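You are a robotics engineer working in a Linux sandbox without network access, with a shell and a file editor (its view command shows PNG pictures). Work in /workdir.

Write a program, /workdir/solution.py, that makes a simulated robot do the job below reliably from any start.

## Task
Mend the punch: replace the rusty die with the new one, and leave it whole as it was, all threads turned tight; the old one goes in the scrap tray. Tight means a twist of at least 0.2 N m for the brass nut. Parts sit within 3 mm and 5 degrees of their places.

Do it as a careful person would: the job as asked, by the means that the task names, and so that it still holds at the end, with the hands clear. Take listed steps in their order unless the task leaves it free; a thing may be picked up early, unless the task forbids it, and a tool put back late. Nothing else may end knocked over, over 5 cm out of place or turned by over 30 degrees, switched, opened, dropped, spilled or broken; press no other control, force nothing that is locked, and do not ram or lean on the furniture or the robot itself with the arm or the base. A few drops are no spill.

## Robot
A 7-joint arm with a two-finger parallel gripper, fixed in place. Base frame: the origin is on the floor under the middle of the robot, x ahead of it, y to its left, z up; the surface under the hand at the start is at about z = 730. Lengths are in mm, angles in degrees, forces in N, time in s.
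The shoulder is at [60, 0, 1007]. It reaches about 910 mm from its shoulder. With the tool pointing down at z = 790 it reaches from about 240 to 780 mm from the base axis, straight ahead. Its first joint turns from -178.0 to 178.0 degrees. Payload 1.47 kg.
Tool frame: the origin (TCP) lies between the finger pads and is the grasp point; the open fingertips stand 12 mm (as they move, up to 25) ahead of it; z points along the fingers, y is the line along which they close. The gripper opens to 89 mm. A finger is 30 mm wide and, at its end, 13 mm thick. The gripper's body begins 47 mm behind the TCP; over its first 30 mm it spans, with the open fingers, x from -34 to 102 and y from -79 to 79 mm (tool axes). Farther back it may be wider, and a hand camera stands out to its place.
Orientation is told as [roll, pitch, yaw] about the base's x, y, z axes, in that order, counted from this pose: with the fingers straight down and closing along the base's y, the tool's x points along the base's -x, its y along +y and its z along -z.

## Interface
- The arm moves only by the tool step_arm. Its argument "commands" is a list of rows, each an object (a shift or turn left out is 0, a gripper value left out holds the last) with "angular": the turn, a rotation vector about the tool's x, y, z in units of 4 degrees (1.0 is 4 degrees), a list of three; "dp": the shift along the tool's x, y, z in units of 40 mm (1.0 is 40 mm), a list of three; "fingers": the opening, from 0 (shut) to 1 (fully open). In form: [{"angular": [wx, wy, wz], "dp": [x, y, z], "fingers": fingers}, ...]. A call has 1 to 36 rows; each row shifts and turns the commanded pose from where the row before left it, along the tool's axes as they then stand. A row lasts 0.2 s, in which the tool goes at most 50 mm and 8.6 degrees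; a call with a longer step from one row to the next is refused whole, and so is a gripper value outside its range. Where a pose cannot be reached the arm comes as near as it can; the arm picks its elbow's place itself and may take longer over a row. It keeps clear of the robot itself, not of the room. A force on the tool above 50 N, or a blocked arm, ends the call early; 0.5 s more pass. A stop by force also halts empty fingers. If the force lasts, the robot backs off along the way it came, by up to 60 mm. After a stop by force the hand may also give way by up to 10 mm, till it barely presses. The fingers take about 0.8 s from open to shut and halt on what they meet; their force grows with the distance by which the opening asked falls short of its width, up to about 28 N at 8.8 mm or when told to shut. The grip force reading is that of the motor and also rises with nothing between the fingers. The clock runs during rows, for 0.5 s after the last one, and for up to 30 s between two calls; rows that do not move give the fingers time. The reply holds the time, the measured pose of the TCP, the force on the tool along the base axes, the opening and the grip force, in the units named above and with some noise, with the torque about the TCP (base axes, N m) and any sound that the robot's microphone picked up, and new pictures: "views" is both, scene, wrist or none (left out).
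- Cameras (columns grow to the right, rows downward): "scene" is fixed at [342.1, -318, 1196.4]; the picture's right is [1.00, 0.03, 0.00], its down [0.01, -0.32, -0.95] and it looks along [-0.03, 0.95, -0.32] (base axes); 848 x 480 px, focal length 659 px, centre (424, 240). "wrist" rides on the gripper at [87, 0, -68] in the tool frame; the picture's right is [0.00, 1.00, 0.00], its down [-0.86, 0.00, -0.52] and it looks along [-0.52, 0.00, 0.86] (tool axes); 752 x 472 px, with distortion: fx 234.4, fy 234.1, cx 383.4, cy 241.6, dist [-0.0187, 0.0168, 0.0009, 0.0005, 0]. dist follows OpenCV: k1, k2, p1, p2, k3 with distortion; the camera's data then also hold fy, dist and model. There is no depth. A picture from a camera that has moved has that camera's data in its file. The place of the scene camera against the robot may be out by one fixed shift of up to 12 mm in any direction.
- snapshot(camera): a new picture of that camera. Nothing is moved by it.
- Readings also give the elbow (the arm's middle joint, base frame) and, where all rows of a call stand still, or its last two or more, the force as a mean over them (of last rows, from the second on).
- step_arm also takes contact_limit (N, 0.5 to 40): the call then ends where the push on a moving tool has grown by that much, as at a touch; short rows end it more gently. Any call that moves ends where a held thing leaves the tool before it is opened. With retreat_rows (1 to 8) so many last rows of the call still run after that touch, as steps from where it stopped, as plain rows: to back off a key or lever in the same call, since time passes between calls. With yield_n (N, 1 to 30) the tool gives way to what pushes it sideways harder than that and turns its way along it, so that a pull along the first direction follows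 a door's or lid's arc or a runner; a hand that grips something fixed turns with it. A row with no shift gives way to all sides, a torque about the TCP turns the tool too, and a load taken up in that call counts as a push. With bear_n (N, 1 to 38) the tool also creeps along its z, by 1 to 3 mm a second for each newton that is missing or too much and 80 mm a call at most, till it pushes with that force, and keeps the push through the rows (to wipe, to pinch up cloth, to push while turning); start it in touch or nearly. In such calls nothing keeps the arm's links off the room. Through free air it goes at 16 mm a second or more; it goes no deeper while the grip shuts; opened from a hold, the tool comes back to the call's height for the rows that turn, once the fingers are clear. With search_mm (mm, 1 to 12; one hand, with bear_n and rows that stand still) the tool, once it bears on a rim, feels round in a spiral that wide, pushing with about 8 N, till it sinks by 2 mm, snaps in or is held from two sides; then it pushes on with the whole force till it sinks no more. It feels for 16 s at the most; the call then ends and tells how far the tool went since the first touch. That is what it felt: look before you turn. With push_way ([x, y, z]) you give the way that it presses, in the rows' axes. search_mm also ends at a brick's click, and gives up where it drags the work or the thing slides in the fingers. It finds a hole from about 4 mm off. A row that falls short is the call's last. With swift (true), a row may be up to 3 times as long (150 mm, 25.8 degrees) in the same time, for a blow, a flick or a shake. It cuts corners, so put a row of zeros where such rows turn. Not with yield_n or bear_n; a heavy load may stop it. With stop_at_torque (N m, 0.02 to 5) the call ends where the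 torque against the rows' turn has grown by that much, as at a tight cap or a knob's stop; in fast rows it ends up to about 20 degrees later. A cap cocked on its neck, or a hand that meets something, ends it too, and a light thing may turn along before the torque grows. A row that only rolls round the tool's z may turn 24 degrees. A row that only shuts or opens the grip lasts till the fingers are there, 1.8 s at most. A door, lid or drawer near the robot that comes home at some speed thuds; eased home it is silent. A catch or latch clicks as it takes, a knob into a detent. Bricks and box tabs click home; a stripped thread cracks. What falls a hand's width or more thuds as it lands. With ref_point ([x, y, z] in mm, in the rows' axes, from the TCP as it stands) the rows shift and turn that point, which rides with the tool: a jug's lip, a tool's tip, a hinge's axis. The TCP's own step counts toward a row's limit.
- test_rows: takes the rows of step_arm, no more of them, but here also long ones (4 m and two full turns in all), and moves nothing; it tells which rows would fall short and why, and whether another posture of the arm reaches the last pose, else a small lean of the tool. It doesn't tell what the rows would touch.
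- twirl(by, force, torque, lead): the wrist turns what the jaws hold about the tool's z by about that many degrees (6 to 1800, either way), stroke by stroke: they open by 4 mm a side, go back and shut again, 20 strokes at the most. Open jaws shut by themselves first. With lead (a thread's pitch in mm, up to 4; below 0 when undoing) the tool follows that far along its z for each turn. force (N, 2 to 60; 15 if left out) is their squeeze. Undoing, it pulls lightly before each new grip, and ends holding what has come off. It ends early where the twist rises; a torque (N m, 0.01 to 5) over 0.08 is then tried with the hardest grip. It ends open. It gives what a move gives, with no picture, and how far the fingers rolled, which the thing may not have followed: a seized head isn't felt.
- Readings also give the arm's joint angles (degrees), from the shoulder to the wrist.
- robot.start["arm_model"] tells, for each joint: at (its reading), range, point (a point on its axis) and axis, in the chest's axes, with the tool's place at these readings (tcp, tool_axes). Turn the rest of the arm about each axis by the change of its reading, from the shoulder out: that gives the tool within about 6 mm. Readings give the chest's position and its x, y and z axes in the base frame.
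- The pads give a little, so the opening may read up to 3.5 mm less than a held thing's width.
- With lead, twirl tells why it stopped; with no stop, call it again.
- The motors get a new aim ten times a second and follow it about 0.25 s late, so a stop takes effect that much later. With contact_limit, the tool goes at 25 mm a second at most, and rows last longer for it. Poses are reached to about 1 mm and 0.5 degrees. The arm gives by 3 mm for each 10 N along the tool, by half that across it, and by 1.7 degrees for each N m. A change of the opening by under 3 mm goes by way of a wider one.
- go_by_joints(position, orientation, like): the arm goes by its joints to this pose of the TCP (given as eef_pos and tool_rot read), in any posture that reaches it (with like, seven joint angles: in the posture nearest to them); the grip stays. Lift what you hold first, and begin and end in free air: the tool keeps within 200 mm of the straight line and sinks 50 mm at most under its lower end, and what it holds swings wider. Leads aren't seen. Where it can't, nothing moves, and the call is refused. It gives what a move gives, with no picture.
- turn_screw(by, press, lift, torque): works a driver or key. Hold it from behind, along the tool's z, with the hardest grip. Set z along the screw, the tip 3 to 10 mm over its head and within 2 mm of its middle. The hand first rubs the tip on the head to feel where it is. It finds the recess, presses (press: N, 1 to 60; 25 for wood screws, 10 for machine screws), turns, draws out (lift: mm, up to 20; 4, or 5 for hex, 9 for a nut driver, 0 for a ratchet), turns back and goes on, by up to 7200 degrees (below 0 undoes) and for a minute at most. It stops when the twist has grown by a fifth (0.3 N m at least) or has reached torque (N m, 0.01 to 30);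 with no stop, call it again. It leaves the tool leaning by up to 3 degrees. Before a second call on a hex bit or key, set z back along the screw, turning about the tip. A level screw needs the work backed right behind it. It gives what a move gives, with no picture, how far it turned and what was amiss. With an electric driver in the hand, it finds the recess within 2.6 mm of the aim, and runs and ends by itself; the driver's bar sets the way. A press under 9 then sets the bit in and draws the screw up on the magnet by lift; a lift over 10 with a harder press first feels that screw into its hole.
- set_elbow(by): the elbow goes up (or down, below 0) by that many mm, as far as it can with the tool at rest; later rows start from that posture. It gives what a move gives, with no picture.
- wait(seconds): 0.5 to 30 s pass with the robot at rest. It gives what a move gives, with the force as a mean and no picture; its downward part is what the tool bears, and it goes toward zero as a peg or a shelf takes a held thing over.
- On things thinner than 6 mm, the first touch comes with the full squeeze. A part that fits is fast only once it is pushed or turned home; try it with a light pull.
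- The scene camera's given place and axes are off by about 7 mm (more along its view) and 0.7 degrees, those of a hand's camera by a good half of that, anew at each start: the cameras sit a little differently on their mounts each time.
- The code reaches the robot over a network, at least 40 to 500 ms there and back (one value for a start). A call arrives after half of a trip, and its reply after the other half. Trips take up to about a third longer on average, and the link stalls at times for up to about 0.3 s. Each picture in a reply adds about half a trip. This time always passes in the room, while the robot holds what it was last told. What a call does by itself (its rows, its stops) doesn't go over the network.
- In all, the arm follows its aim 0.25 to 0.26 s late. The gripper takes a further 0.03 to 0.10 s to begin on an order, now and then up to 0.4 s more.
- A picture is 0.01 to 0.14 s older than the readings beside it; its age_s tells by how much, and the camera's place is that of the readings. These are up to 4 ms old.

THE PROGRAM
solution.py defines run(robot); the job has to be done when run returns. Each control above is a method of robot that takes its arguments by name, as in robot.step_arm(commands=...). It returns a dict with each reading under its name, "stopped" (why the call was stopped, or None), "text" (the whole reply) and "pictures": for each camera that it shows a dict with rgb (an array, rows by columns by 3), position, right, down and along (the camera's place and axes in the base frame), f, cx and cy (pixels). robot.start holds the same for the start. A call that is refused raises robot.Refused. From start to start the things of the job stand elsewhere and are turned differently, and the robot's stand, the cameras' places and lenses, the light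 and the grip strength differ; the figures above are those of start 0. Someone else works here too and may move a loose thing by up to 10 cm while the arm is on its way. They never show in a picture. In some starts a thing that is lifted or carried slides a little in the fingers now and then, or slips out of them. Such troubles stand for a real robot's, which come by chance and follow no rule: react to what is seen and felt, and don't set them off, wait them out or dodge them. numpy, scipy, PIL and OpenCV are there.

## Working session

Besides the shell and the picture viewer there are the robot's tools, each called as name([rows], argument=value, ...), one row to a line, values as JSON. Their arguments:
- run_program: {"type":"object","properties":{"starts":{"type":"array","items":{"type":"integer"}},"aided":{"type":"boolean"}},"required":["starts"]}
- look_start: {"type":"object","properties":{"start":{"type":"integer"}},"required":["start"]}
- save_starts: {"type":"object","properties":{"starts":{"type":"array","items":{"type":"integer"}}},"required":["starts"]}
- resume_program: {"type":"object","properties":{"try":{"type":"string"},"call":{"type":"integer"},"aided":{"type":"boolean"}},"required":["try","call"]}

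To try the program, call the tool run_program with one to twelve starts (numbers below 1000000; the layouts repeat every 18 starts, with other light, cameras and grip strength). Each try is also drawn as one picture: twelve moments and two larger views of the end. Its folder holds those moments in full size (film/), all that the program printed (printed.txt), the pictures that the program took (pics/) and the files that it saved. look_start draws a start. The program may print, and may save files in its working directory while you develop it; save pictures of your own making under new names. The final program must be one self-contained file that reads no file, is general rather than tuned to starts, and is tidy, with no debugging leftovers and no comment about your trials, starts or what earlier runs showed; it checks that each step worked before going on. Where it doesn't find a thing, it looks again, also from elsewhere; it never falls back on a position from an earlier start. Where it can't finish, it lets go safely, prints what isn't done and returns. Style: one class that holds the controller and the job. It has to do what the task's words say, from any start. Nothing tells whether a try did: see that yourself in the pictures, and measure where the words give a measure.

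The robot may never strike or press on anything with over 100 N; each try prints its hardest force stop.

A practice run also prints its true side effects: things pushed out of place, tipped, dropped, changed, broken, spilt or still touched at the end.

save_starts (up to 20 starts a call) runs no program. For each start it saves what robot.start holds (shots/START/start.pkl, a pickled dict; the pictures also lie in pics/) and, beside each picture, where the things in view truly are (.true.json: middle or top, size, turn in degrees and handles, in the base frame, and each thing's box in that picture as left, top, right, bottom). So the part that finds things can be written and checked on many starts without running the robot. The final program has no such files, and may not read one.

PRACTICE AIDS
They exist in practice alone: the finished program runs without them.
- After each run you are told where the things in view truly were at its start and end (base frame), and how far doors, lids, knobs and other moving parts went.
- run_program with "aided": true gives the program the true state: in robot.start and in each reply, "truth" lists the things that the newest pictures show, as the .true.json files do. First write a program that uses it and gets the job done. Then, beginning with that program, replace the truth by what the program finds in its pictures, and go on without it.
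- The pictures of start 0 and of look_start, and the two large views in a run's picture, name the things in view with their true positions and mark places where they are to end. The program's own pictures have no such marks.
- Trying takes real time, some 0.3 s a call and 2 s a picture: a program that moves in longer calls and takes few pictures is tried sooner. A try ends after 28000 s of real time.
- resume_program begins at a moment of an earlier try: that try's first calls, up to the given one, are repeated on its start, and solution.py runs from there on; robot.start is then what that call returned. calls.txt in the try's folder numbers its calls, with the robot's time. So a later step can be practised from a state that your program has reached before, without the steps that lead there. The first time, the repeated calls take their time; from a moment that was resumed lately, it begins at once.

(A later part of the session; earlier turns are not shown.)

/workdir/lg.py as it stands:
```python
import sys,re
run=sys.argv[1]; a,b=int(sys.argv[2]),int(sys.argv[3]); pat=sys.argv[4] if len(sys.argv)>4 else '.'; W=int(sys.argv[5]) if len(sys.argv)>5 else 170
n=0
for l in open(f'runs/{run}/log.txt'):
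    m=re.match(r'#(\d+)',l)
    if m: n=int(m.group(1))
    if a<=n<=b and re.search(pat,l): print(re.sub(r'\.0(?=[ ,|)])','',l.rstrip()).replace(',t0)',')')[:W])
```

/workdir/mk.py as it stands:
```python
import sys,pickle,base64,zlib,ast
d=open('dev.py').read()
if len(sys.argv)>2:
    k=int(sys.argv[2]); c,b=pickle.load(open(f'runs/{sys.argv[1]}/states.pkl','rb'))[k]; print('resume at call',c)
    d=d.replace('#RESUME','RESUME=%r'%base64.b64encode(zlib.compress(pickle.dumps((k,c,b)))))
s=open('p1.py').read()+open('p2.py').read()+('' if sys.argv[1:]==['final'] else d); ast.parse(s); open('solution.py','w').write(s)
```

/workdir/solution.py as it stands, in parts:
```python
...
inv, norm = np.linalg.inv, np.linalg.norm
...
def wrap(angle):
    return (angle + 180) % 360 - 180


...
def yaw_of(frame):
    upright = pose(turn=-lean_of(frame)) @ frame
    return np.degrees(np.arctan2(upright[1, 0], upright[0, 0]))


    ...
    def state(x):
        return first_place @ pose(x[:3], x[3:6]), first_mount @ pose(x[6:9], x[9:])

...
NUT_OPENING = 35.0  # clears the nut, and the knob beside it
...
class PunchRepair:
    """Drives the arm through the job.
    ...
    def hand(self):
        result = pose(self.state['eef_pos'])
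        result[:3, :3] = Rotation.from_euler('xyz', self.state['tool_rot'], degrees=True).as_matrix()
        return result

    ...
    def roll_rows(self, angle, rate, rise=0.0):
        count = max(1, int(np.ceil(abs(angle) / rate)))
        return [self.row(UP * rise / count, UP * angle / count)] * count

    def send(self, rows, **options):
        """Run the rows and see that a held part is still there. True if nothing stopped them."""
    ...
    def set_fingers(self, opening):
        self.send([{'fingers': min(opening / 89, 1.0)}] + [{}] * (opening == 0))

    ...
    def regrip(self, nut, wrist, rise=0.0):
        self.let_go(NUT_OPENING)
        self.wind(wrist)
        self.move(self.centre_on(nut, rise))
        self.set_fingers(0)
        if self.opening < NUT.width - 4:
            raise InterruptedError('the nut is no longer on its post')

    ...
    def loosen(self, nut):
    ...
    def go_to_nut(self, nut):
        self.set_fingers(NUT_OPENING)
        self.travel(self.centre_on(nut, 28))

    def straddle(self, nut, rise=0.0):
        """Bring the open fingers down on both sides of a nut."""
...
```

```bash
cd /workdir && python lg.py 024_start11 20 60 'loosen' 150 | head -30; python lg.py 024_start14 20 60 'loosen' 150 | head -14; grep -h "finger_force\|grip" runs/024_start11/calls.txt | head -3
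cat > exp.py <<'E'

def _nuts(self):
    self.state=self.robot.r.snapshot(camera='wrist') if False else self.state
    self.send([{}],views='wrist')
    t=[t for t in self.state['truth'] if 'nut' in t['name']]
    t=min(t,key=lambda t:norm(np.array(t['centre'][:2])-self.hand[:2,3]))
    return t['yaw'],t['centre'][2]
def _exp(self):
    for nut in self.nuts:
        self.go_to_nut(nut); self.straddle(nut)
        self.regrip(nut,-120); print('grip',self.state['finger_force'],'nut',_nuts(self))
        ok=self.send(self.roll_rows(-180,6),stop_at_torque=0.14); print('seat',ok,round(yaw_of(self.hand)),self.state['torque'][2],_nuts(self))
        for th in (0.2,0.24,0.28,0.32,0.36,0.4):
            self.regrip(nut,-60); y=yaw_of(self.hand); n=_nuts(self)
            ok=self.send(self.roll_rows(-72,3),stop_at_torque=th); print('th',th,'stopped' if not ok else 'ran',round(wrap(yaw_of(self.hand)-y)),self.state['torque'][2],n,_nuts(self))
        for rate in (1,12):
          for th in (0.24,0.3,0.36):
            self.regrip(nut,-60); y=yaw_of(self.hand); n=_nuts(self)
            ok=self.send(self.roll_rows(-36 if rate==1 else -96,rate),stop_at_torque=th); print('rate',rate,'th',th,'stopped' if not ok else 'ran',round(wrap(yaw_of(self.hand)-y)),self.state['torque'][2],n,_nuts(self))
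        self.regrip(nut,-60); o=[]
        for i in range(14): self.send(self.roll_rows(-3,3)); o.append(self.state['torque'][2])
        print('sweep',o,_nuts(self))
        self.set_fingers(NUT_OPENING)
    nut=self.nuts[1]
    for th in (0.12,0.16,0.2,0.24,0.28,0.32):
        self.regrip(nut,60); y=yaw_of(self.hand); n=_nuts(self)
        ok=self.send(self.roll_rows(36,2),stop_at_torque=th); print('undo th',th,'stopped' if not ok else 'ran',round(wrap(yaw_of(self.hand)-y)),self.state['torque'][2],n,_nuts(self))
PunchRepair.tighten_nuts=_exp
E
python mk.py 024_start11 11; cat exp.py >> solution.py
```

```text
#25 47.8 loosen.regrip.wind n1 (-50,-0.3,93.4|171.4,t0.1) F 0 0.6 -0.4 Tz -0.02 w 35 q7 110
#26 48.6 take_off.loosen.regrip n1 (-50.8,0.2,94.5|171.5,t0.1) F 0 0.5 -0.1 Tz 0 w 35 q7 110
#27 49.8 loosen.regrip.set_fingers n2 (-50,0.5,93.8|171.4,t0.1) F 0.69 0.77 0.01 Tz -0.02 w 26.7 q7 109
#28 54.2 take_off.loosen n15 (-50.2,0.3,92.7|-113.7,t0.3) F 0.6 -0.3 -0.9 Tz -0.05 w 26.7 q7 41
#30 56.7 loosen.regrip.wind n1 (-50.2,0.3,93.6|-113.7,t0.3) F 0.03 0.09 -0.14 Tz 0.01 w 34.9 q7 41
#31 57.5 take_off.loosen.regrip n1 (-49.9,-0.1,93.1|-113.7,t0.3) F -0.6 -0.3 -0.6 Tz -0.01 w 34.9 q7 41
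#32 58.7 loosen.regrip.set_fingers n2 (-50.2,0,93.5|-113.7,t0.4) F -0.13 1.21 0.05 Tz 0.03 w 26.9 q7 41
#33 59.9 take_off.loosen n7 (-50.1,0.1,92.9|-104.5,t0.3) F 0.2 0.6 -0.5 Tz 0.1 w 25.5 q7 32 STOP row 3: the torque grew by the amount asked
#34 60.9 take_off.loosen.set_fingers n1 (-50,0.2,92.9|-105,t0.3) F -0.34 -0.22 -0.39 Tz 0.01 w 35.2 q7 33
#35 61.9 take_off.loosen.braced_stroke n2 (-49.9,0.3,95.5|-95.1,t0.3) F 0.7 -0.1 -0.6 Tz 0.01 w 35.2 q7 24
#36 63.9 take_off.loosen.braced_stroke n3 (-49.2,-2.1,96.1|-94.7,t5) F -0.96 1.22 0.25 Tz 0.02 w 27.3 q7 23
#37 64.6 take_off.loosen.braced_stroke n1 (-49.3,-2.2,96|-94.9,t5.2) F -0.1 -0.6 5.6 Tz -0.02 w 27.3 q7 23
#38 65.4 take_off.loosen.braced_stroke n1 (-49.2,-2.1,93.2|-95,t5.5) F 0 1.3 9.6 Tz -0.05 w 27.3 q7 23
#39 66.2 take_off.loosen.braced_stroke n1 (-49.2,-2.1,92.9|-95,t5.5) F 2.4 1.3 13.8 Tz -0.01 w 27.3 q7 23
#40 67 take_off.loosen.braced_stroke n1 (-49.2,-2.2,92.9|-95,t5.7) F 2.9 4.2 15.1 Tz 0.01 w 27.3 q7 24
#41 67.8 take_off.loosen.braced_stroke n1 (-49.5,-1.7,92.7|-95,t5) F -3.2 -6 22.6 Tz -0.08 w 27.3 q7 24
#42 68.6 take_off.loosen.braced_stroke n1 (-49.7,-1.5,92.5|-95,t4.5) F -6.6 -9.3 23.4 Tz -0.13 w 27.3 q7 24
#43 69.4 take_off.loosen.braced_stroke n1 (-49.5,-1.7,92.4|-90.6,t4.3) F -6.9 -9.3 21.5 Tz -0.44 w 27.3 q7 19
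#44 70.2 take_off.loosen.braced_stroke n1 (-49.1,-2.9,92.4|-85.6,t4.4) F -5.3 -5.4 21.4 Tz -0.51 w 27.3 q7 14
#45 71 take_off.loosen.braced_stroke n1 (-48.7,-4.1,92.5|-80.8,t4.4) F -4.7 -6.1 18.6 Tz -0.41 w 26.8 q7 10
#46 71.8 take_off.loosen.braced_stroke n1 (-48.3,-4.6,92.3|-75.9,t4.5) F -5.7 -8.4 22.2 Tz -0.56 w 26.1 q7 5
#47 72.6 take_off.loosen.braced_stroke n1 (-47.8,-4.6,92.4|-71.2,t4.3) F -6.7 -10.7 20.7 Tz -0.56 w 26.1 q7 0
#48 73.4 take_off.loosen.braced_stroke n1 (-47.2,-4.5,92.3|-66,t4.3) F -6.7 -11.7 21.9 Tz -0.5 w 26.1 q7 -5
#49 74.2 take_off.loosen.braced_stroke n1 (-46.9,-4.1,92.3|-60.9,t4.2) F -6.4 -15.8 21.9 Tz -0.49 w 26.1 q7 -10
#50 75 take_off.loosen.braced_stroke n1 (-46.4,-3.7,92.5|-56,t4.2) F -6.4 -15.9 21.1 Tz -0.39 w 26.1 q7 -14
#51 75.8 take_off.loosen.braced_stroke n1 (-46.1,-3.4,92.3|-50.7,t4.1) F -5.6 -17.1 19.6 Tz -0.39 w 26.1 q7 -20
#52 76.5 take_off.loosen.braced_stroke n1 (-46,-3,92.3|-45.7,t3.9) F -5.4 -18.9 21.3 Tz -0.39 w 26.1 q7 -24
#53 77.3 take_off.loosen.braced_stroke n1 (-45.7,-2.4,92.3|-40.6,t4) F -2.6 -20 20.4 Tz -0.21 w 26.1 q7 -30
#54 78.2 take_off.loosen.braced_stroke n1 (-45.6,-1.9,92.3|-35.7,t3.9) F -2.7 -22 20.4 Tz -0.25 w 26.1 q7 -34
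#55 79 take_off.loosen.braced_stroke n1 (-45.5,-1.4,92.1|-30.8,t4) F -0.4 -19.9 18.7 Tz -0.22 w 26.1 q7 -39
#28 49.3 loosen.regrip.wind n1 (-49.5,0.2,93.8|162.5) F 0.2 0 -0.3 Tz 0 w 34.7 q7 109
#29 50 take_off.loosen.regrip n1 (-49.7,0.1,93.8|162.7) F -0.4 -0.3 -1.2 Tz -0.05 w 34.7 q7 109
#30 51.2 loosen.regrip.set_fingers n2 (-49.5,0.5,93.9|162.7) F 0.72 0.63 -0.31 Tz 0.01 w 26.5 q7 109
#31 54.8 take_off.loosen n15 (-49.6,0.4,92.6|-122.7,t0.4) F 1.6 1.7 0.1 Tz -0.25 w 26.7 q7 40
#33 56.5 loosen.regrip.wind n1 (-50.1,-0.2,93.5|-122.7,t0.1) F -0.2 0.5 0.3 Tz 0.02 w 34.9 q7 40
#34 57.2 take_off.loosen.regrip n1 (-50.1,-0.2,93.6|-122.7,t0.1) F -0.1 -0.1 0.2 Tz 0.02 w 34.9 q7 40
#35 58.4 loosen.regrip.set_fingers n2 (-50.2,-0.7,93.5|-122.7,t0.4) F -0.46 -0.37 0.06 Tz 0.02 w 26.6 q7 41
#36 59.2 take_off.loosen n7 (-49.9,-0.2,92.8|-122.2,t0.2) F -0.3 0.1 -0.5 Tz 0.12 w 26.6 q7 40 STOP row 2: the torque grew by the amount asked
#37 60.2 take_off.loosen.set_fingers n1 (-50,-0.6,93.8|-122.2,t0.2) F 0.1 0.36 -0.82 Tz 0 w 34.8 q7 40
#38 61.5 take_off.loosen.braced_stroke n4 (-50.9,-0.3,95.9|-95) F 0.3 0.4 1 Tz -0.01 w 34.8 q7 16
#39 62.3 loosen.braced_stroke.settle n1 (-49.5,1,94.8|-95.2) F 0.7 0.1 -0.4 Tz 0 w 34.8 q7 16
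#40 63 loosen.braced_stroke.settle n1 (-49.7,-0.4,95|-94.7) F -0.4 0 0.3 Tz -0.02 w 34.8 q7 16
#41 64.4 take_off.loosen.braced_stroke n3 (-48.6,-1.9,96.2|-94.9,t4.8) F 1.82 0.39 0.45 Tz 0.01 w 27.5 q7 14
#42 65.2 take_off.loosen.braced_stroke n1 (-48.6,-2,96.2|-94.9,t5.3) F 2.1 1.2 8 Tz -0.03 w 27.5 q7 14
resume at call 518
```

resume_program(try="024_start11", call=518, aided=true)

```text
start 11: the program ran to its end; ended at 841 s after 9 calls; force stops 1, the hardest at 56 N; side effects: none; picture: runs/025_start11/film.png
truly, at the start (base frame, mm): die middle [401.0, 348.0, 739.0], turned 166.0 degrees; stripper pad middle [304.0, 502.0, 777.0], turned -45.0 degrees; punch head middle [304.0, 502.0, 795.0], turned -45.0 degrees; brass nut middle [269.0, 537.0, 803.0], turned -45.0 degrees; brass nut middle [339.0, 467.0, 803.0], turned -45.0 degrees; rusty die middle [304.0, 502.0, 761.0], turned -45.0 degrees; scrap tray top [205.0, 757.0, 734.0], turned -45.0 degrees
truly, at the end (base frame, mm): die middle [304.0, 502.0, 761.0], turned -45.0 degrees; stripper pad middle [137.0, 503.0, 737.0], turned -42.0 degrees; punch head middle [304.0, 502.0, 781.0], turned -46.0 degrees; brass nut middle [176.0, 587.0, 737.0], turned 80.0 degrees; brass nut middle [103.0, 598.0, 737.0], turned 93.0 degrees; rusty die middle [201.0, 762.0, 743.0], turned -133.0 degrees; scrap tray top [205.0, 757.0, 734.0], turned -45.0 degrees; scrap tray middle [205.0, 757.0, 745.0], turned -45.0 degrees; leaflet middle [554.0, 746.0, 863.0], turned -52.0 degrees
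Traceback (most recent call last):
  File "solution.py", line 1264, in run
    try: j.run()
         ~~~~~^^
  File "solution.py", line 1197, in run
    step()
    ~~~~^^
  File "solution.py", line 1263, in <lambda>
    PunchRepair.steps=lambda self:[(n,(lambda k=k,f=f:(_save(j,k),f()))) for k,(n,f) in enumerate(st) if k>=first]
                                                                  ~^^
  File "solution.py", line 1280, in _exp
    self.regrip(nut,-120); print('grip',self.state['finger_force'],'nut',_nuts(self))
    ~~~~~~~~~~~^^^^^^^^^^
  File "solution.py", line 1000, in regrip
    raise InterruptedError('the nut is no longer on its post')
InterruptedError: the nut is no longer on its post
```

View /workdir/runs/025_start11/film.png

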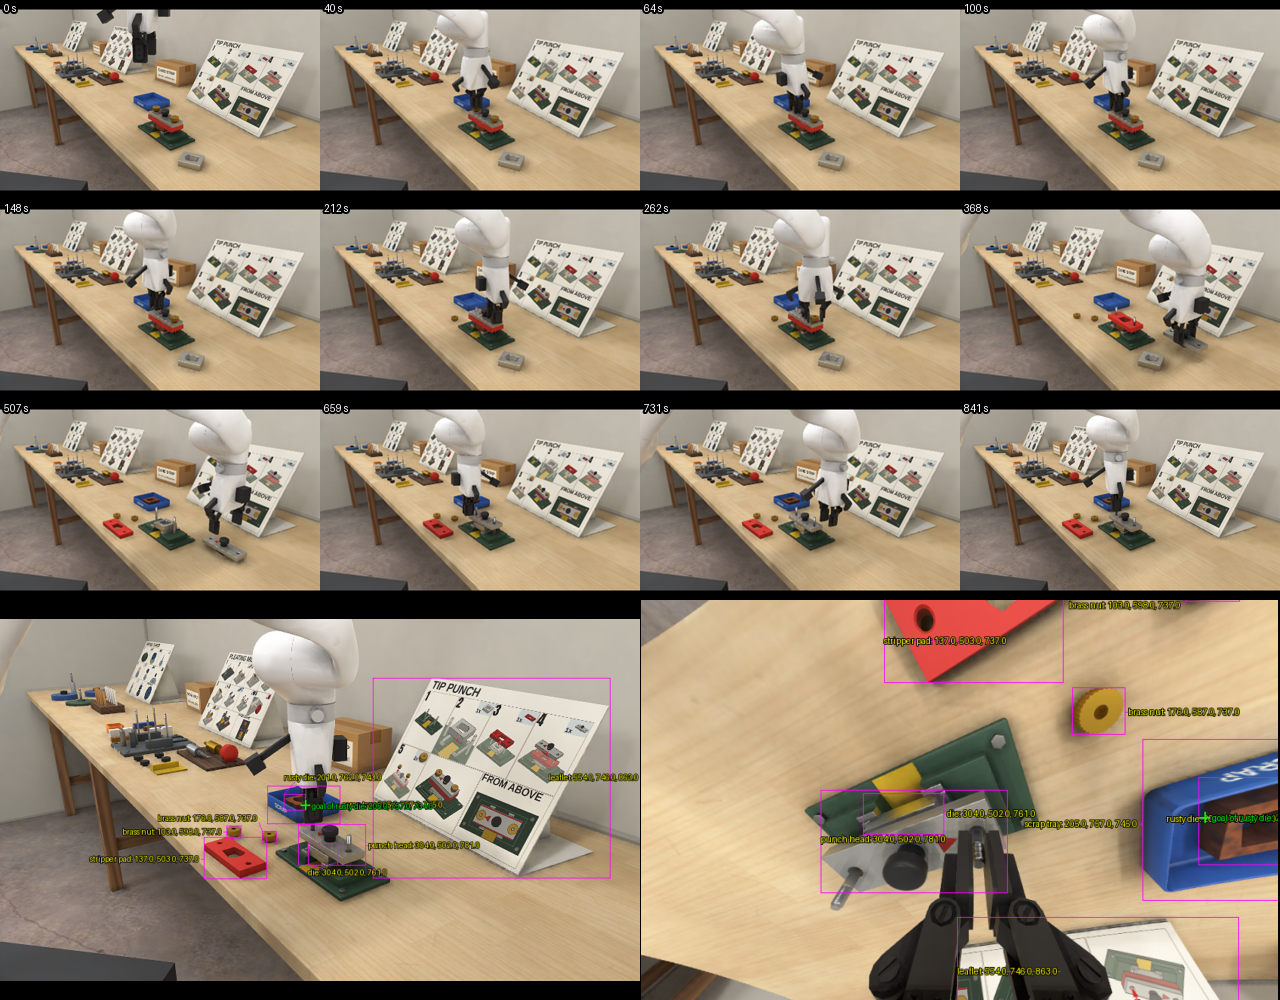

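```bash
cd /workdir && cat runs/025_start11/log.txt | cut -c1-200; python lg.py 024_start11 0 520 '>|STOP' 150 | grep -v "feel_top\|fit " | head -70
```

```text
== step 11 at call 518
#519 830.3 go_to_nut.set_fingers n1 (65.4,46.5,74.8|28.0,t3.4) F 0.23 1.1 2.36 Tz -0.04 w 34.8 q7 -95 
#520 833.8 go_to_nut.travel n14 (-50.0,-1.2,125.3|27.7,t0.3) F -0.01 0.46 -0.07 Tz -0.01 w 34.8 q7 -82 
#521 835.0 straddle.settle n1 (-50.6,0.3,110.3|27.7,t0.4) F -0.2 -0.1 -0.9 Tz 0.01 w 34.8 q7 -82 
#522 835.8 straddle.settle n1 (-49.8,-0.5,110.6|27.7,t0.4) F 0.1 0.8 -0.4 Tz -0.05 w 34.8 q7 -82 
#523 837.4 straddle.lower n5 (-50.0,0.7,93.1|27.8,t0.3) F 1.1 0.2 -0.1 Tz 0.0 w 34.8 q7 -81 
#524 838.2 regrip.let_go.set_fingers n1 (-50.1,0.8,93.3|27.8,t0.3) F -0.05 -0.15 -0.01 Tz 0.02 w 34.8 q7 -81 
#525 839.2 regrip.wind n2 (-49.5,0.8,93.4|66.6,t0.2) F 0.2 0.1 -0.5 Tz 0.01 w 34.8 q7 -117 
#526 840.0 regrip n1 (-50.4,0.1,93.8|66.5,t0.3) F -0.3 0.1 0.2 Tz 0.01 w 34.8 q7 -116 
#527 841.4 regrip.set_fingers n2 (-50.4,0.1,93.7|66.5,t0.3) F 0.01 0.09 -0.11 Tz 0.01 w 7.6 q7 -116 
  > survey ('(303.6,501.7,730|-44.9)', [-6.5, 1.7, 6.74, 0.33, -0.13, 0.17])
  > detect ('new die', (), '(177.1,-41.1,0|-148.8)', 0.92)
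  > detect ('scrap tray', (), '(-250.4,109.9,0|-178.7)', 0.93)
#33 59.9 take_off.loosen n7 (-50.1,0.1,92.9|-104.5,t0.3) F 0.2 0.6 -0.5 Tz 0.1 w 25.5 q7 32 STOP row 3: the torque grew by the amount asked
#100 150.5 take_off.unscrew.rise n2 (-50,-0.4,101.6|87.5,t0.4) F 1.6 -0.1 0.8 Tz 0.02 w 26.6 q7 -143 STOP row 2: touch
#106 161.2 take_off.unscrew.rise n2 (-50.1,1.1,102|87.8,t0.5) F 2.2 3.5 -1.5 Tz -0.01 w 25.7 q7 -143 STOP row 2: touch
  > free_spot (-150,-30,0|0)
  > measure_hold ('(1.7,-0.6,-29.8|0,t1.3)', '(-148.7,-30.7,23.2|0.1,t1.1)')
#117 183.1 park.set_down.lower n8 (-150.1,-29.3,29.5|0.1,t1.3) F 0.8 -0.5 -0.3 Tz 0.02 w 26.7 q7 -51 STOP row 8: touch
#139 215 take_off.loosen n7 (49.8,-0.4,92.9|-105.6,t0.4) F 0.6 -0.5 -0.7 Tz 0.04 w 26.1 q7 27 STOP row 2: the torque grew by the amount asked
#207 305.4 take_off.unscrew.rise n2 (50,1.1,100.6|77.3,t0.4) F 0.6 -2.6 0 Tz 0.07 w 26.2 q7 -143 STOP row 2: touch
#213 315.9 take_off.unscrew.rise n2 (49.9,0.6,101.6|77.5,t0.1) F 0.9 0.1 0.2 Tz -0.01 w 26.6 q7 -143 STOP row 2: touch
  > free_spot (-210,-70,0|0)
  > measure_hold ('(0.6,-0.4,-29.3|0,t0.1)', '(-209.8,-70.2,24.1|0.1,t0.2)')
#225 337.8 park.set_down.lower n8 (-210.4,-69.8,29.4|-0.2,t0.2) F 0.3 0.5 0.4 Tz 0.04 w 25.8 q7 -40 STOP row 8: touch
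  > approach ('head', '(-0.1,-0.4,43|0)')
  > free_spot (190,70,0|0)
  > measure_hold ('(0.9,-0.7,-36.6|-0,t0.2)', '(190.4,69.5,24.6|0.1,t0.2)')
#241 368.9 park.set_down.lower n8 (190,70.8,36|0.1,t0.4) F 0.7 -0.3 -2.8 Tz -0.01 w 43.8 q7 -86 STOP row 8: touch
  > approach ('pad', '(-0.5,-0.4,40|-0)')
  > free_spot (-120,-100,0|0)
  > measure_hold ('(2.1,-0.2,-26.2|-0.1,t0.3)', '(-118.2,-100,26.3|-0,t0.3)')
#255 396.5 park.set_down.lower n8 (-122.4,-100.8,25.4|0.1,t0.2) F 0 -0.5 0 Tz 0.03 w 50.1 q7 -44 STOP row 8: touch
  > approach ('rusty die', '(0.2,-0.2,22|0)')
  > approach ('scrap tray', '(-249,109.4,0|-178.5)')
  > measure_hold ('(1.9,-0.2,-31.3|0.1,t0.5)', '(-254.2,115.2,72.1|-89,t16.1)')
#270 427.9 scrap.set_down.lower n16 (-249.4,111.1,44|-88.6,t15.2) F 0.2 0.2 -2.6 Tz -0.02 w 50 q7 33 STOP row 16: touch
  > detect ('rusty die', ((4,),), '(-252.3,115.7,4|-89.6)', 0.94)
  > approach ('new die', '(177.6,-40.9,0|-148.3)')
  > measure_hold ('(0.5,-0.2,-27.7|0,t0.2)', '(0.1,-1.3,92.6|-0.1,t0.1)')
  > approach ('pad', '(-120.8,-101.2,-0.7|0.1,t0.4)')
  > measure_hold ('(-0.5,-0.7,-25.4|0.1,t0.7)', '(0.4,-0.5,93.8|0.2,t0.6)')
  > approach ('head', '(190.2,70.4,0|0.1)')
  > measure_hold ('(0.3,-0.3,-36.5|0,t0.3)', '(0.9,-1,81.2|0.1,t0.2)')
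#324 527 insert.push_home.lower n8 (-0,0.6,79.1|0.1,t0.1) F -0.4 0.8 -2.2 Tz -0.02 w 44 q7 -66 STOP row 8: touch
  > approach ('nut', '(-149.8,-29.9,0|0.1)')
  > measure_hold ('(0.2,-0.5,-27.2|0,t0.1)', '(-48.4,-0.4,98.6|83.7,t0.1)')
#342 555 screw_on.push_home.lower n3 (-50,0.3,100.3|83.5,t0.2) F 0.5 1.3 -1.9 Tz 0 w 27 q7 -138 STOP row 3: touch
  > approach ('nut', '(-210.3,-69.9,0|-0.2)')
  > measure_hold ('(-0,-0.5,-27.2|0,t0.4)', '(51.2,-0.1,98.4|71.3,t0.1)')
#441 700.8 screw_on.push_home.lower n3 (50.3,0.7,100.4|71.3,t0.4) F 0.9 -0.5 0.5 Tz -0.03 w 25.7 q7 -139 STOP row 3: touch
```

```bash
cd /workdir && cat > exp.py <<'E'

def _nuts(self):
    self.send([{}],views='wrist')
    t=[t for t in self.state['truth'] if 'nut' in t['name']]
    if not t: return None
    t=min(t,key=lambda t:norm(np.array(t['centre'][:2])-self.hand[:2,3]))
    return t['yaw']
def _exp(self):
    nut=self.nuts[0]
    self.go_to_nut(nut); self.straddle(nut); print('found',_nuts(self)); self.loosen(nut)
    self.regrip(nut,-120); print('grip',self.state['finger_force'],'nut',_nuts(self))
    ok=self.send(self.roll_rows(-180,6),stop_at_torque=0.14); print('seat',ok,round(yaw_of(self.hand)),self.state['torque'][2],_nuts(self))
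    for th in (0.14,0.2,0.24,0.28,0.32,0.36,0.4):
        self.regrip(nut,-60); y=yaw_of(self.hand)
        ok=self.send(self.roll_rows(-72,3),stop_at_torque=th); print('th',th,'stopped' if not ok else 'ran',round(wrap(yaw_of(self.hand)-y)),self.state['torque'][2],_nuts(self))
    for rate in (1,12):
      for th in (0.24,0.3,0.36):
        self.regrip(nut,-60); y=yaw_of(self.hand)
        ok=self.send(self.roll_rows(-36 if rate==1 else -96,rate),stop_at_torque=th); print('rate',rate,'th',th,'stopped' if not ok else 'ran',round(wrap(yaw_of(self.hand)-y)),self.state['torque'][2],_nuts(self))
    self.regrip(nut,-60); o=[]
    for i in range(14): self.send(self.roll_rows(-3,3)); o.append(self.state['torque'][2])
    print('sweep',o,_nuts(self))
    self.regrip(nut,-60)
    self.state=self.robot.twirl(by=120,force=60,torque=0.3,lead=1.5); print('twirl',self.state['stopped'],self.state['fingers rolled'],self.state['strokes'],_nuts(self))
    for th in (0.12,0.16,0.2,0.24,0.28,0.32):
        self.regrip(nut,60); y=yaw_of(self.hand)
        ok=self.send(self.roll_rows(36,2),stop_at_torque=th); print('undo th',th,'stopped' if not ok else 'ran',round(wrap(yaw_of(self.hand)-y)),self.state['torque'][2],_nuts(self))
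PunchRepair.steps=lambda self:[('p',self.prepare),('e',lambda:_exp(self))]
E
python mk.py; cat exp.py >> solution.py
```

```text
(no output)
```

run_program(starts=[11,3,14,9], aided=true)

```text
start 11: the program ran to its end; ended at 308 s after 211 calls; force stops 0; side effects: punch nut is still touched; picture: runs/026_start11/film.png
truly, at the start (base frame, mm): die middle [401.0, 348.0, 739.0], turned 166.0 degrees; stripper pad middle [304.0, 502.0, 777.0], turned -45.0 degrees; punch head middle [304.0, 502.0, 795.0], turned -45.0 degrees; brass nut middle [269.0, 537.0, 803.0], turned -45.0 degrees; brass nut middle [339.0, 467.0, 803.0], turned -45.0 degrees; rusty die middle [304.0, 502.0, 761.0], turned -45.0 degrees; scrap tray top [205.0, 757.0, 734.0], turned -45.0 degrees
truly, at the end (base frame, mm): die middle [401.0, 348.0, 739.0], turned 166.0 degrees; stripper pad middle [304.0, 502.0, 777.0], turned -45.0 degrees; punch head middle [304.0, 502.0, 795.0], turned -45.0 degrees; brass nut middle [269.0, 537.0, 803.0], turned -37.0 degrees; brass nut middle [339.0, 467.0, 803.0], turned -45.0 degrees; rusty die middle [304.0, 502.0, 761.0], turned -45.0 degrees; scrap tray middle [205.0, 757.0, 745.0], turned -45.0 degrees; leaflet middle [554.0, 746.0, 863.0], turned -52.0 degrees
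found -45.0
grip 20.7 nut 45.0
seat False -69 -0.15 -24.0
th 0.14 stopped -2 -0.04 -26.0
th 0.2 stopped -27 -0.2 -30.0
th 0.24 stopped -29 -0.11 -32.0
th 0.28 stopped -63 -0.02 -34.0
th 0.32 ran -72 0.15 -35.0
th 0.36 ran -72 0.11 -35.0
th 0.4 ran -72 0.14 -35.0
rate 1 th 0.24 stopped -1 0.01 -35.0
rate 1 th 0.3 stopped -8 -0.01 -35.0
rate 1 th 0.36 ran -35 0.2 -36.0
rate 12 th 0.24 stopped -8 0.03 -36.0
rate 12 th 0.3 ran -96 0.1 -36.0
rate 12 th 0.36 ran -96 0.2 -36.0
sweep [0.26, 0.2, 0.18, 0.12, 0.07, 0.13, 0.04, 0.01, 0.1, 0.17, 0.28, 0.25, 0.2, 0.15] -37.0
twirl None 120.0 2 -37.0
undo th 0.12 stopped 0 0.0 -37.0
undo th 0.16 stopped 0 -0.16 -37.0
undo th 0.2 stopped 0 -0.02 -37.0
undo th 0.24 stopped 28 -0.01 -37.0
undo th 0.28 stopped 27 0.06 -37.0
undo th 0.32 ran 36 -0.12 -37.0
The punch has its new die, and the rusty one is in the scrap tray.

start 3: the program ran to its end; ended at 296 s after 211 calls; force stops 0; side effects: punch nut is still touched; picture: runs/026_start3/film.png
truly, at the start (base frame, mm): die middle [529.0, 530.0, 739.0], turned -103.0 degrees; stripper pad middle [339.0, 537.0, 777.0], turned -45.0 degrees; punch head middle [339.0, 537.0, 795.0], turned -45.0 degrees; brass nut middle [304.0, 573.0, 803.0], turned -45.0 degrees; brass nut middle [375.0, 502.0, 803.0], turned -45.0 degrees; rusty die middle [339.0, 537.0, 761.0], turned -45.0 degrees; scrap tray top [240.0, 792.0, 734.0], turned -45.0 degrees
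truly, at the end (base frame, mm): die middle [529.0, 530.0, 739.0], turned -103.0 degrees; stripper pad middle [340.0, 538.0, 777.0], turned -45.0 degrees; punch head middle [340.0, 538.0, 795.0], turned -45.0 degrees; brass nut middle [304.0, 573.0, 803.0], turned -37.0 degrees; brass nut middle [375.0, 502.0, 803.0], turned -45.0 degrees; rusty die middle [339.0, 538.0, 761.0], turned -45.0 degrees; scrap tray top [240.0, 792.0, 734.0], turned -45.0 degrees; scrap tray middle [240.0, 792.0, 745.0], turned -45.0 degrees; leaflet middle [496.0, 851.0, 863.0], turned -58.0 degrees
found -45.0
grip 21.6 nut 45.0
seat False -68 -0.15 -25.0
th 0.14 stopped -2 -0.08 -28.0
th 0.2 stopped -2 -0.03 -31.0
th 0.24 stopped -2 -0.11 -35.0
th 0.28 stopped -3 -0.15 -35.0
th 0.32 stopped -35 -0.08 -36.0
th 0.36 ran -72 0.21 -36.0
th 0.4 ran -72 0.15 -38.0
rate 1 th 0.24 stopped 0 -0.05 -38.0
rate 1 th 0.3 stopped -6 0.02 -38.0
rate 1 th 0.36 stopped -8 0.0 -38.0
rate 12 th 0.24 stopped -9 0.05 -38.0
rate 12 th 0.3 ran -96 0.18 -38.0
rate 12 th 0.36 ran -96 0.23 -39.0
sweep [0.29, 0.24, 0.23, 0.17, 0.11, 0.13, 0.1, 0.03, 0.13, 0.25, 0.31, 0.22, 0.22, 0.19] -39.0
twirl None 120.0 3 -39.0
undo th 0.12 stopped 1 0.05 -39.0
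undo th 0.16 stopped 0 0.05 -39.0
undo th 0.2 stopped 1 0.02 -38.0
undo th 0.24 stopped 0 0.14 -38.0
undo th 0.28 stopped 1 0.16 -37.0
undo th 0.32 stopped 2 0.18 -37.0
The punch has its new die, and the rusty one is in the scrap tray.

start 14: the program ran to its end; ended at 249 s after 208 calls; force stops 0; side effects: punch nut is still touched; picture: runs/026_start14/film.png
truly, at the start (base frame, mm): die middle [497.0, 460.0, 739.0], turned -28.0 degrees; stripper pad middle [304.0, 502.0, 777.0], turned -45.0 degrees; punch head middle [304.0, 502.0, 795.0], turned -45.0 degrees; brass nut middle [269.0, 537.0, 803.0], turned -45.0 degrees; brass nut middle [339.0, 467.0, 803.0], turned -45.0 degrees; rusty die middle [304.0, 502.0, 761.0], turned -45.0 degrees; scrap tray top [205.0, 757.0, 734.0], turned -45.0 degrees
truly, at the end (base frame, mm): die middle [497.0, 460.0, 739.0], turned -28.0 degrees; stripper pad middle [305.0, 502.0, 777.0], turned -45.0 degrees; punch head middle [305.0, 502.0, 795.0], turned -45.0 degrees; brass nut middle [269.0, 537.0, 803.0], turned -45.0 degrees; brass nut middle [339.0, 467.0, 803.0], turned -45.0 degrees; rusty die middle [304.0, 502.0, 761.0], turned -45.0 degrees; scrap tray top [205.0, 757.0, 734.0], turned -45.0 degrees; scrap tray middle [205.0, 757.0, 745.0], turned -45.0 degrees; leaflet middle [544.0, 705.0, 863.0], turned -52.0 degrees
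found -45.0
grip 23.8 nut 46.0
seat False -67 -0.15 -24.0
th 0.14 stopped -1 -0.16 -25.0
th 0.2 stopped -15 -0.17 -28.0
th 0.24 stopped -18 -0.19 -31.0
th 0.28 stopped -22 -0.1 -33.0
th 0.32 stopped -26 -0.1 -36.0
th 0.36 stopped -29 0.01 -38.0
th 0.4 stopped -4 -0.07 -41.0
rate 1 th 0.24 stopped -4 -0.08 -41.0
rate 1 th 0.3 stopped -5 0.06 -41.0
rate 1 th 0.36 stopped -6 -0.07 -41.0
rate 12 th 0.24 stopped -7 0.01 -41.0
rate 12 th 0.3 stopped -8 -0.03 -42.0
rate 12 th 0.36 stopped -40 -0.04 -42.0
sweep [0.27, 0.35, 0.35, 0.29, 0.29, 0.26, 0.2, 0.18, 0.14, 0.08, 0.09, 0.24, 0.36, 0.31] -45.0
twirl the twist at the wrist rose to the torque asked for 1.0 2 -45.0
undo th 0.12 stopped 0 0.08 -45.0
undo th 0.16 stopped 0 0.23 -45.0
undo th 0.2 stopped 1 0.15 -45.0
undo th 0.24 stopped 1 0.24 -45.0
undo th 0.28 stopped 1 0.13 -45.0
undo th 0.32 stopped 1 0.16 -45.0
The punch has its new die, and the rusty one is in the scrap tray.

start 9: the program ran to its end; ended at 351 s after 210 calls; force stops 0; side effects: punch nut is still touched; picture: runs/026_start9/film.png
truly, at the start (base frame, mm): die middle [528.0, 102.0, 739.0], turned -151.0 degrees; stripper pad middle [420.0, 290.0, 777.0], turned -90.0 degrees; punch head middle [420.0, 290.0, 795.0], turned -90.0 degrees; brass nut middle [420.0, 340.0, 803.0], turned -90.0 degrees; brass nut middle [420.0, 240.0, 803.0], turned -90.0 degrees; rusty die middle [420.0, 290.0, 761.0], turned -90.0 degrees; scrap tray top [558.0, 238.0, 734.0], turned -174.0 degrees; scrap tray middle [558.0, 238.0, 745.0], turned -174.0 degrees; leaflet middle [775.0, 332.0, 863.0], turned -86.0 degrees
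truly, at the end (base frame, mm): die middle [528.0, 102.0, 739.0], turned -151.0 degrees; stripper pad middle [421.0, 290.0, 777.0], turned -90.0 degrees; punch head middle [421.0, 290.0, 795.0], turned -90.0 degrees; brass nut middle [420.0, 340.0, 803.0], turned -82.0 degrees; brass nut middle [420.0, 240.0, 803.0], turned -90.0 degrees; rusty die middle [420.0, 290.0, 761.0], turned -90.0 degrees; scrap tray top [558.0, 238.0, 734.0], turned -174.0 degrees; scrap tray middle [558.0, 238.0, 745.0], turned -174.0 degrees; leaflet middle [775.0, 332.0, 863.0], turned -86.0 degrees
found -90.0
grip 21.6 nut 1.0
seat False -85 -0.16 -70.0
th 0.14 stopped -8 -0.09 -70.0
th 0.2 stopped -12 -0.15 -73.0
th 0.24 stopped -17 -0.13 -76.0
th 0.28 stopped -21 -0.13 -78.0
th 0.32 stopped -24 -0.05 -80.0
th 0.36 ran -72 0.05 -81.0
th 0.4 ran -72 -0.01 -81.0
rate 1 th 0.24 stopped -21 0.03 -81.0
rate 1 th 0.3 stopped -26 -0.01 -81.0
rate 1 th 0.36 ran -36 0.14 -81.0
rate 12 th 0.24 stopped -25 0.03 -81.0
rate 12 th 0.3 ran -96 0.08 -82.0
rate 12 th 0.36 ran -96 0.11 -82.0
sweep [0.12, 0.08, 0.04, 0.04, -0.01, 0.09, 0.27, 0.3, 0.22, 0.18, 0.12, 0.13, 0.05, 0.08] -82.0
twirl None 120.0 2 -82.0
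undo th 0.12 stopped 7 0.17 -82.0
undo th 0.16 stopped 7 0.17 -82.0
undo th 0.2 stopped 8 0.13 -82.0
undo th 0.24 stopped 9 0.06 -82.0
undo th 0.28 stopped 10 0.03 -82.0
undo th 0.32 ran 36 -0.05 -82.0
The punch has its new die, and the rusty one is in the scrap tray.
```

```bash
cd /workdir && grep -h -o "STOP.*" runs/0[2]*/log.txt | sed 's/row [0-9]*//' | cut -c1-220 | sort | uniq -c | sort -rn | head -20; grep -n -B12 -A6 "left\|slip" runs/020_start0/log.txt | cut -c1-260 | tail -40; cat runs/020_start0/printed.txt | tail
```

```text
     77 STOP : the torque grew by the amount asked
     73 STOP : touch
     16 STOP : touch; the commanded pose now lies on the ro
     14 STOP : touch; the commanded pose now lies on the r
      3 STOP : the torque grew by the amount asked; the commanded pose is now the measured one
      1 STOP : the force on the tool passed its limit at 79 N (the readings are from after the stop); the c
      1 STOP : it sank and bears again, or is held from two sides
snap 19 nest [('die', [464.0, 469.0, 739.0], -152.0, 0), ('stripper', [203.0, 687.0, 762.0], -45.0, 5), ('punch he', [155.0, 522.0, 752.0], -45.0, 0), ('brass nu', [415.0, 351.0, 737.0], -90.0, 0), ('brass nu', [380.0, 316.0, 737.0], -29.0, 0), ('rusty di', [203.0, 687.0, 743.0], -45.0, 0)]
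go [275.8 403.  850. ] | 359.6 [277.5, 402.6, 849.6] [0.0, 0.0, -134.8] F [0.6, 0.2, -0.6] T [-0.02, 0.01, 0.02] w 88.3 0.1 q 45.9 18.7 
snap 20 nest [('die', [464.0, 469.0, 739.0], -152.0, 0), ('stripper', [203.0, 687.0, 762.0], -45.0, 5), ('punch he', [155.0, 522.0, 752.0], -45.0, 0), ('brass nu', [415.0, 351.0, 737.0], -90.0, 0), ('brass nu', [380.0, 316.0, 737.0], -29.0, 0), ('rusty di', [203.0, 687.0, 743.0], -45.0, 0)]
go [275.8 459.6 850. ] | 362.8 [275.6, 460.2, 848.9] [0.3, -0.1, 135.0] F [-1.1, -0.1, -0.1] T [0.0, -0.02, 0.02] w 88.3 0.0 q 56.9 112.0 
snap 21 nest [('die', [464.0, 469.0, 739.0], -152.0, 0), ('stripper', [203.0, 687.0, 762.0], -45.0, 5), ('punch he', [155.0, 522.0, 752.0], -45.0, 0), ('brass nu', [415.0, 351.0, 737.0], -90.0, 0), ('brass nu', [380.0, 316.0, 737.0], -29.0, 0), ('rusty di', [203.0, 687.0, 743.0], -45.0, 0)]
snap 22 nest [('die', [464.0, 469.0, 739.0], -152.0, 0), ('stripper', [203.0, 687.0, 762.0], -45.0, 5), ('punch he', [155.0, 522.0, 752.0], -45.0, 0), ('brass nu', [415.0, 351.0, 737.0], -90.0, 0), ('brass nu', [380.0, 316.0, 737.0], -29.0, 0), ('rusty di', [203.0, 687.0, 743.0], -45.0, 0)]
go [346.5 388.9 830. ] | 368.3 [347.8, 388.3, 832.7] [0.4, -0.2, -44.9] F [0.4, 0.7, 0.6] T [0.02, 0.03, -0.03] w 88.3 0.1 q 28.7 -74.7 
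snap 23 nest [('die', [464.0, 469.0, 739.0], -152.0, 0), ('stripper', [203.0, 687.0, 762.0], -45.0, 5), ('punch he', [155.0, 522.0, 752.0], -45.0, 0), ('brass nu', [415.0, 351.0, 737.0], -90.0, 0), ('brass nu', [380.0, 316.0, 737.0], -29.0, 0), ('rusty di', [203.0, 687.0, 743.0], -45.0, 0)]
go [240.4 367.7 830. ] | 371.5 [239.9, 367.7, 828.8] [-0.1, 0.0, -134.8] F [-0.9, 0.3, -0.3] T [0.0, 0.01, 0.03] w 88.3 0.0 q 39.8 19.6 
snap 24 nest [('die', [464.0, 469.0, 739.0], -152.0, 0), ('stripper', [203.0, 687.0, 762.0], -45.0, 5), ('punch he', [155.0, 522.0, 752.0], -45.0, 0), ('brass nu', [415.0, 351.0, 737.0], -90.0, 0), ('brass nu', [380.0, 316.0, 737.0], -29.0, 0), ('rusty di', [203.0, 687.0, 743.0], -45.0, 0)]grep: runs/020_start0/log.txt: No such file or directory
```

```bash
cd /workdir && grep -H "measure_hold ('" runs/02[0-4]*/log.txt | awk -F"'" '{print $1, $2}' | sed 's/runs.//; s/.log.txt:  > measure_hold (//' | awk '{a[$1]=a[$1]" "$2} END {for(k in a) print k, a[k]}' | sort | sed 's/\.0//g'; grep -H "recover" runs/02[0-4]*/log.txt | grep '>' | cut -c1-200
```

```text
022_start1  (-0.2,-0.3,-28.8|-0,t1.9) (0.9,0.1,-30|-0,t0.2) (0.5,0.3,-35.8|0.3,t0.1) (10.8,0,-27.7|-0.6,t2) (0.1,-0,-27.7|-0.1,t0.2) (-0.5,0.1,-27.1|0.1,t0.4) (1.3,0.3,-26.4|179.9,t0.1) (-0.1,0.1,-28|179.9,t0.2) (1.3,0,-27.1|179.9,t0.3) (0.5,-0,-28|180,t0.1) (0.9,-0.1,-28|-180,t0.4)
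022_start9  (-0,0,-27.8|-0,t0.1) (-0.2,-0.1,-27.3|0,t0) (-0.4,-0,-36.8|0,t0.1) (1,0.1,-26.4|0.2,t0.4) (0,0.4,-27.7|-0,t0) (-0.4,0.2,-27.9|0.2,t0.1) (0,0.2,-27.3|-179.9,t0.2) (1.1,0.2,-28.1|-179.7,t0.3) (5.7,0,-28.2|179.9,t2.5) (0.4,0.4,-28.4|0.3,t0.3) (0.8,0.3,-28.2|-179.7,t0.1)
023_start3  (-0.9,-0.2,-27.3|0,t0) (-0.1,-0.1,-29.6|-0,t0.8) (0.4,-0.3,-36.8|0.1,t0.4) (0.6,-0.4,-26.8|-0.3,t0.2) (0.4,-0.4,-27.1|-0.2,t0.4) (1.2,-0,-27.6|-0.1,t1.6) (-0.4,0.1,-24.5|-0.1,t0.1) (0.9,-0.3,-36.6|0.2,t0.6) (0.4,0.1,-27.4|0,t0.2) (-0.3,0.5,-28.9|0,t0.4)
023_start4  (-1.2,0.6,-27.4|0,t0.1) (0.8,0.1,-27.4|0,t0) (0.5,0.3,-35.8|179.9,t0.1) (-1.2,0.4,-22.9|179.9,t0.1) (-0.3,0.3,-27.5|179.8,t0.4) (0.6,0,-27.9|-0.1,t0.1) (0.2,-0.3,-26.8|-0.2,t0.6) (0.4,-0.5,-35.9|0,t0.1) (1.3,0.3,-28.1|0,t0.2) (1.7,0.3,-28|-0,t0.1)
024_start11  (1.7,-0.6,-29.8|0,t1.3) (0.6,-0.4,-29.3|0,t0.1) (0.9,-0.7,-36.6|-0,t0.2) (2.1,-0.2,-26.2|-0.1,t0.3) (1.9,-0.2,-31.3|0.1,t0.5) (0.5,-0.2,-27.7|0,t0.2) (-0.5,-0.7,-25.4|0.1,t0.7) (0.3,-0.3,-36.5|0,t0.3) (0.2,-0.5,-27.2|0,t0.1) (-0,-0.5,-27.2|0,t0.4)
024_start14  (0.6,0.1,-28.6|-0,t1.4) (-1.1,-0.3,-27.3|-0,t0.1) (0.2,-0.5,-35.5|-0,t0.2) (1.1,-0.1,-25.6|0,t0.2) (1.5,0.1,-29.1|0.2,t0.3) (-0.5,0.2,-25.9|-179.7,t0.4) (-0.7,0.5,-25.3|-180,t0.3) (-0.3,0.3,-35.1|180,t0.3) (-0.1,0.1,-26.9|0,t0.2) (1.3,-0,-28.3|0,t0)
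runs/022_start1/log.txt:  > recover the rusty die is not seen in the tray
runs/022_start1/log.txt:  > recover the rusty die is not seen in the tray
runs/022_start1/log.txt:  > recover the rusty die is not seen in the tray
runs/022_start1/log.txt:  > recover the rusty die is not seen in the tray
runs/022_start1/log.txt:  > recover the rusty die is not seen in the tray
runs/022_start1/log.txt:  > recover the rusty die is not seen in the tray
runs/022_start1/log.txt:  > recover the rusty die is not seen in the tray
runs/022_start9/log.txt:  > recover the rusty die is not seen in the tray
runs/022_start9/log.txt:  > recover the rusty die is not seen in the tray
runs/022_start9/log.txt:  > recover the rusty die is not seen in the tray
runs/022_start9/log.txt:  > recover the rusty die is not seen in the tray
runs/022_start9/log.txt:  > recover the rusty die is not seen in the tray
runs/022_start9/log.txt:  > recover the rusty die is not seen in the tray
runs/022_start9/log.txt:  > recover the rusty die is not seen in the tray
```

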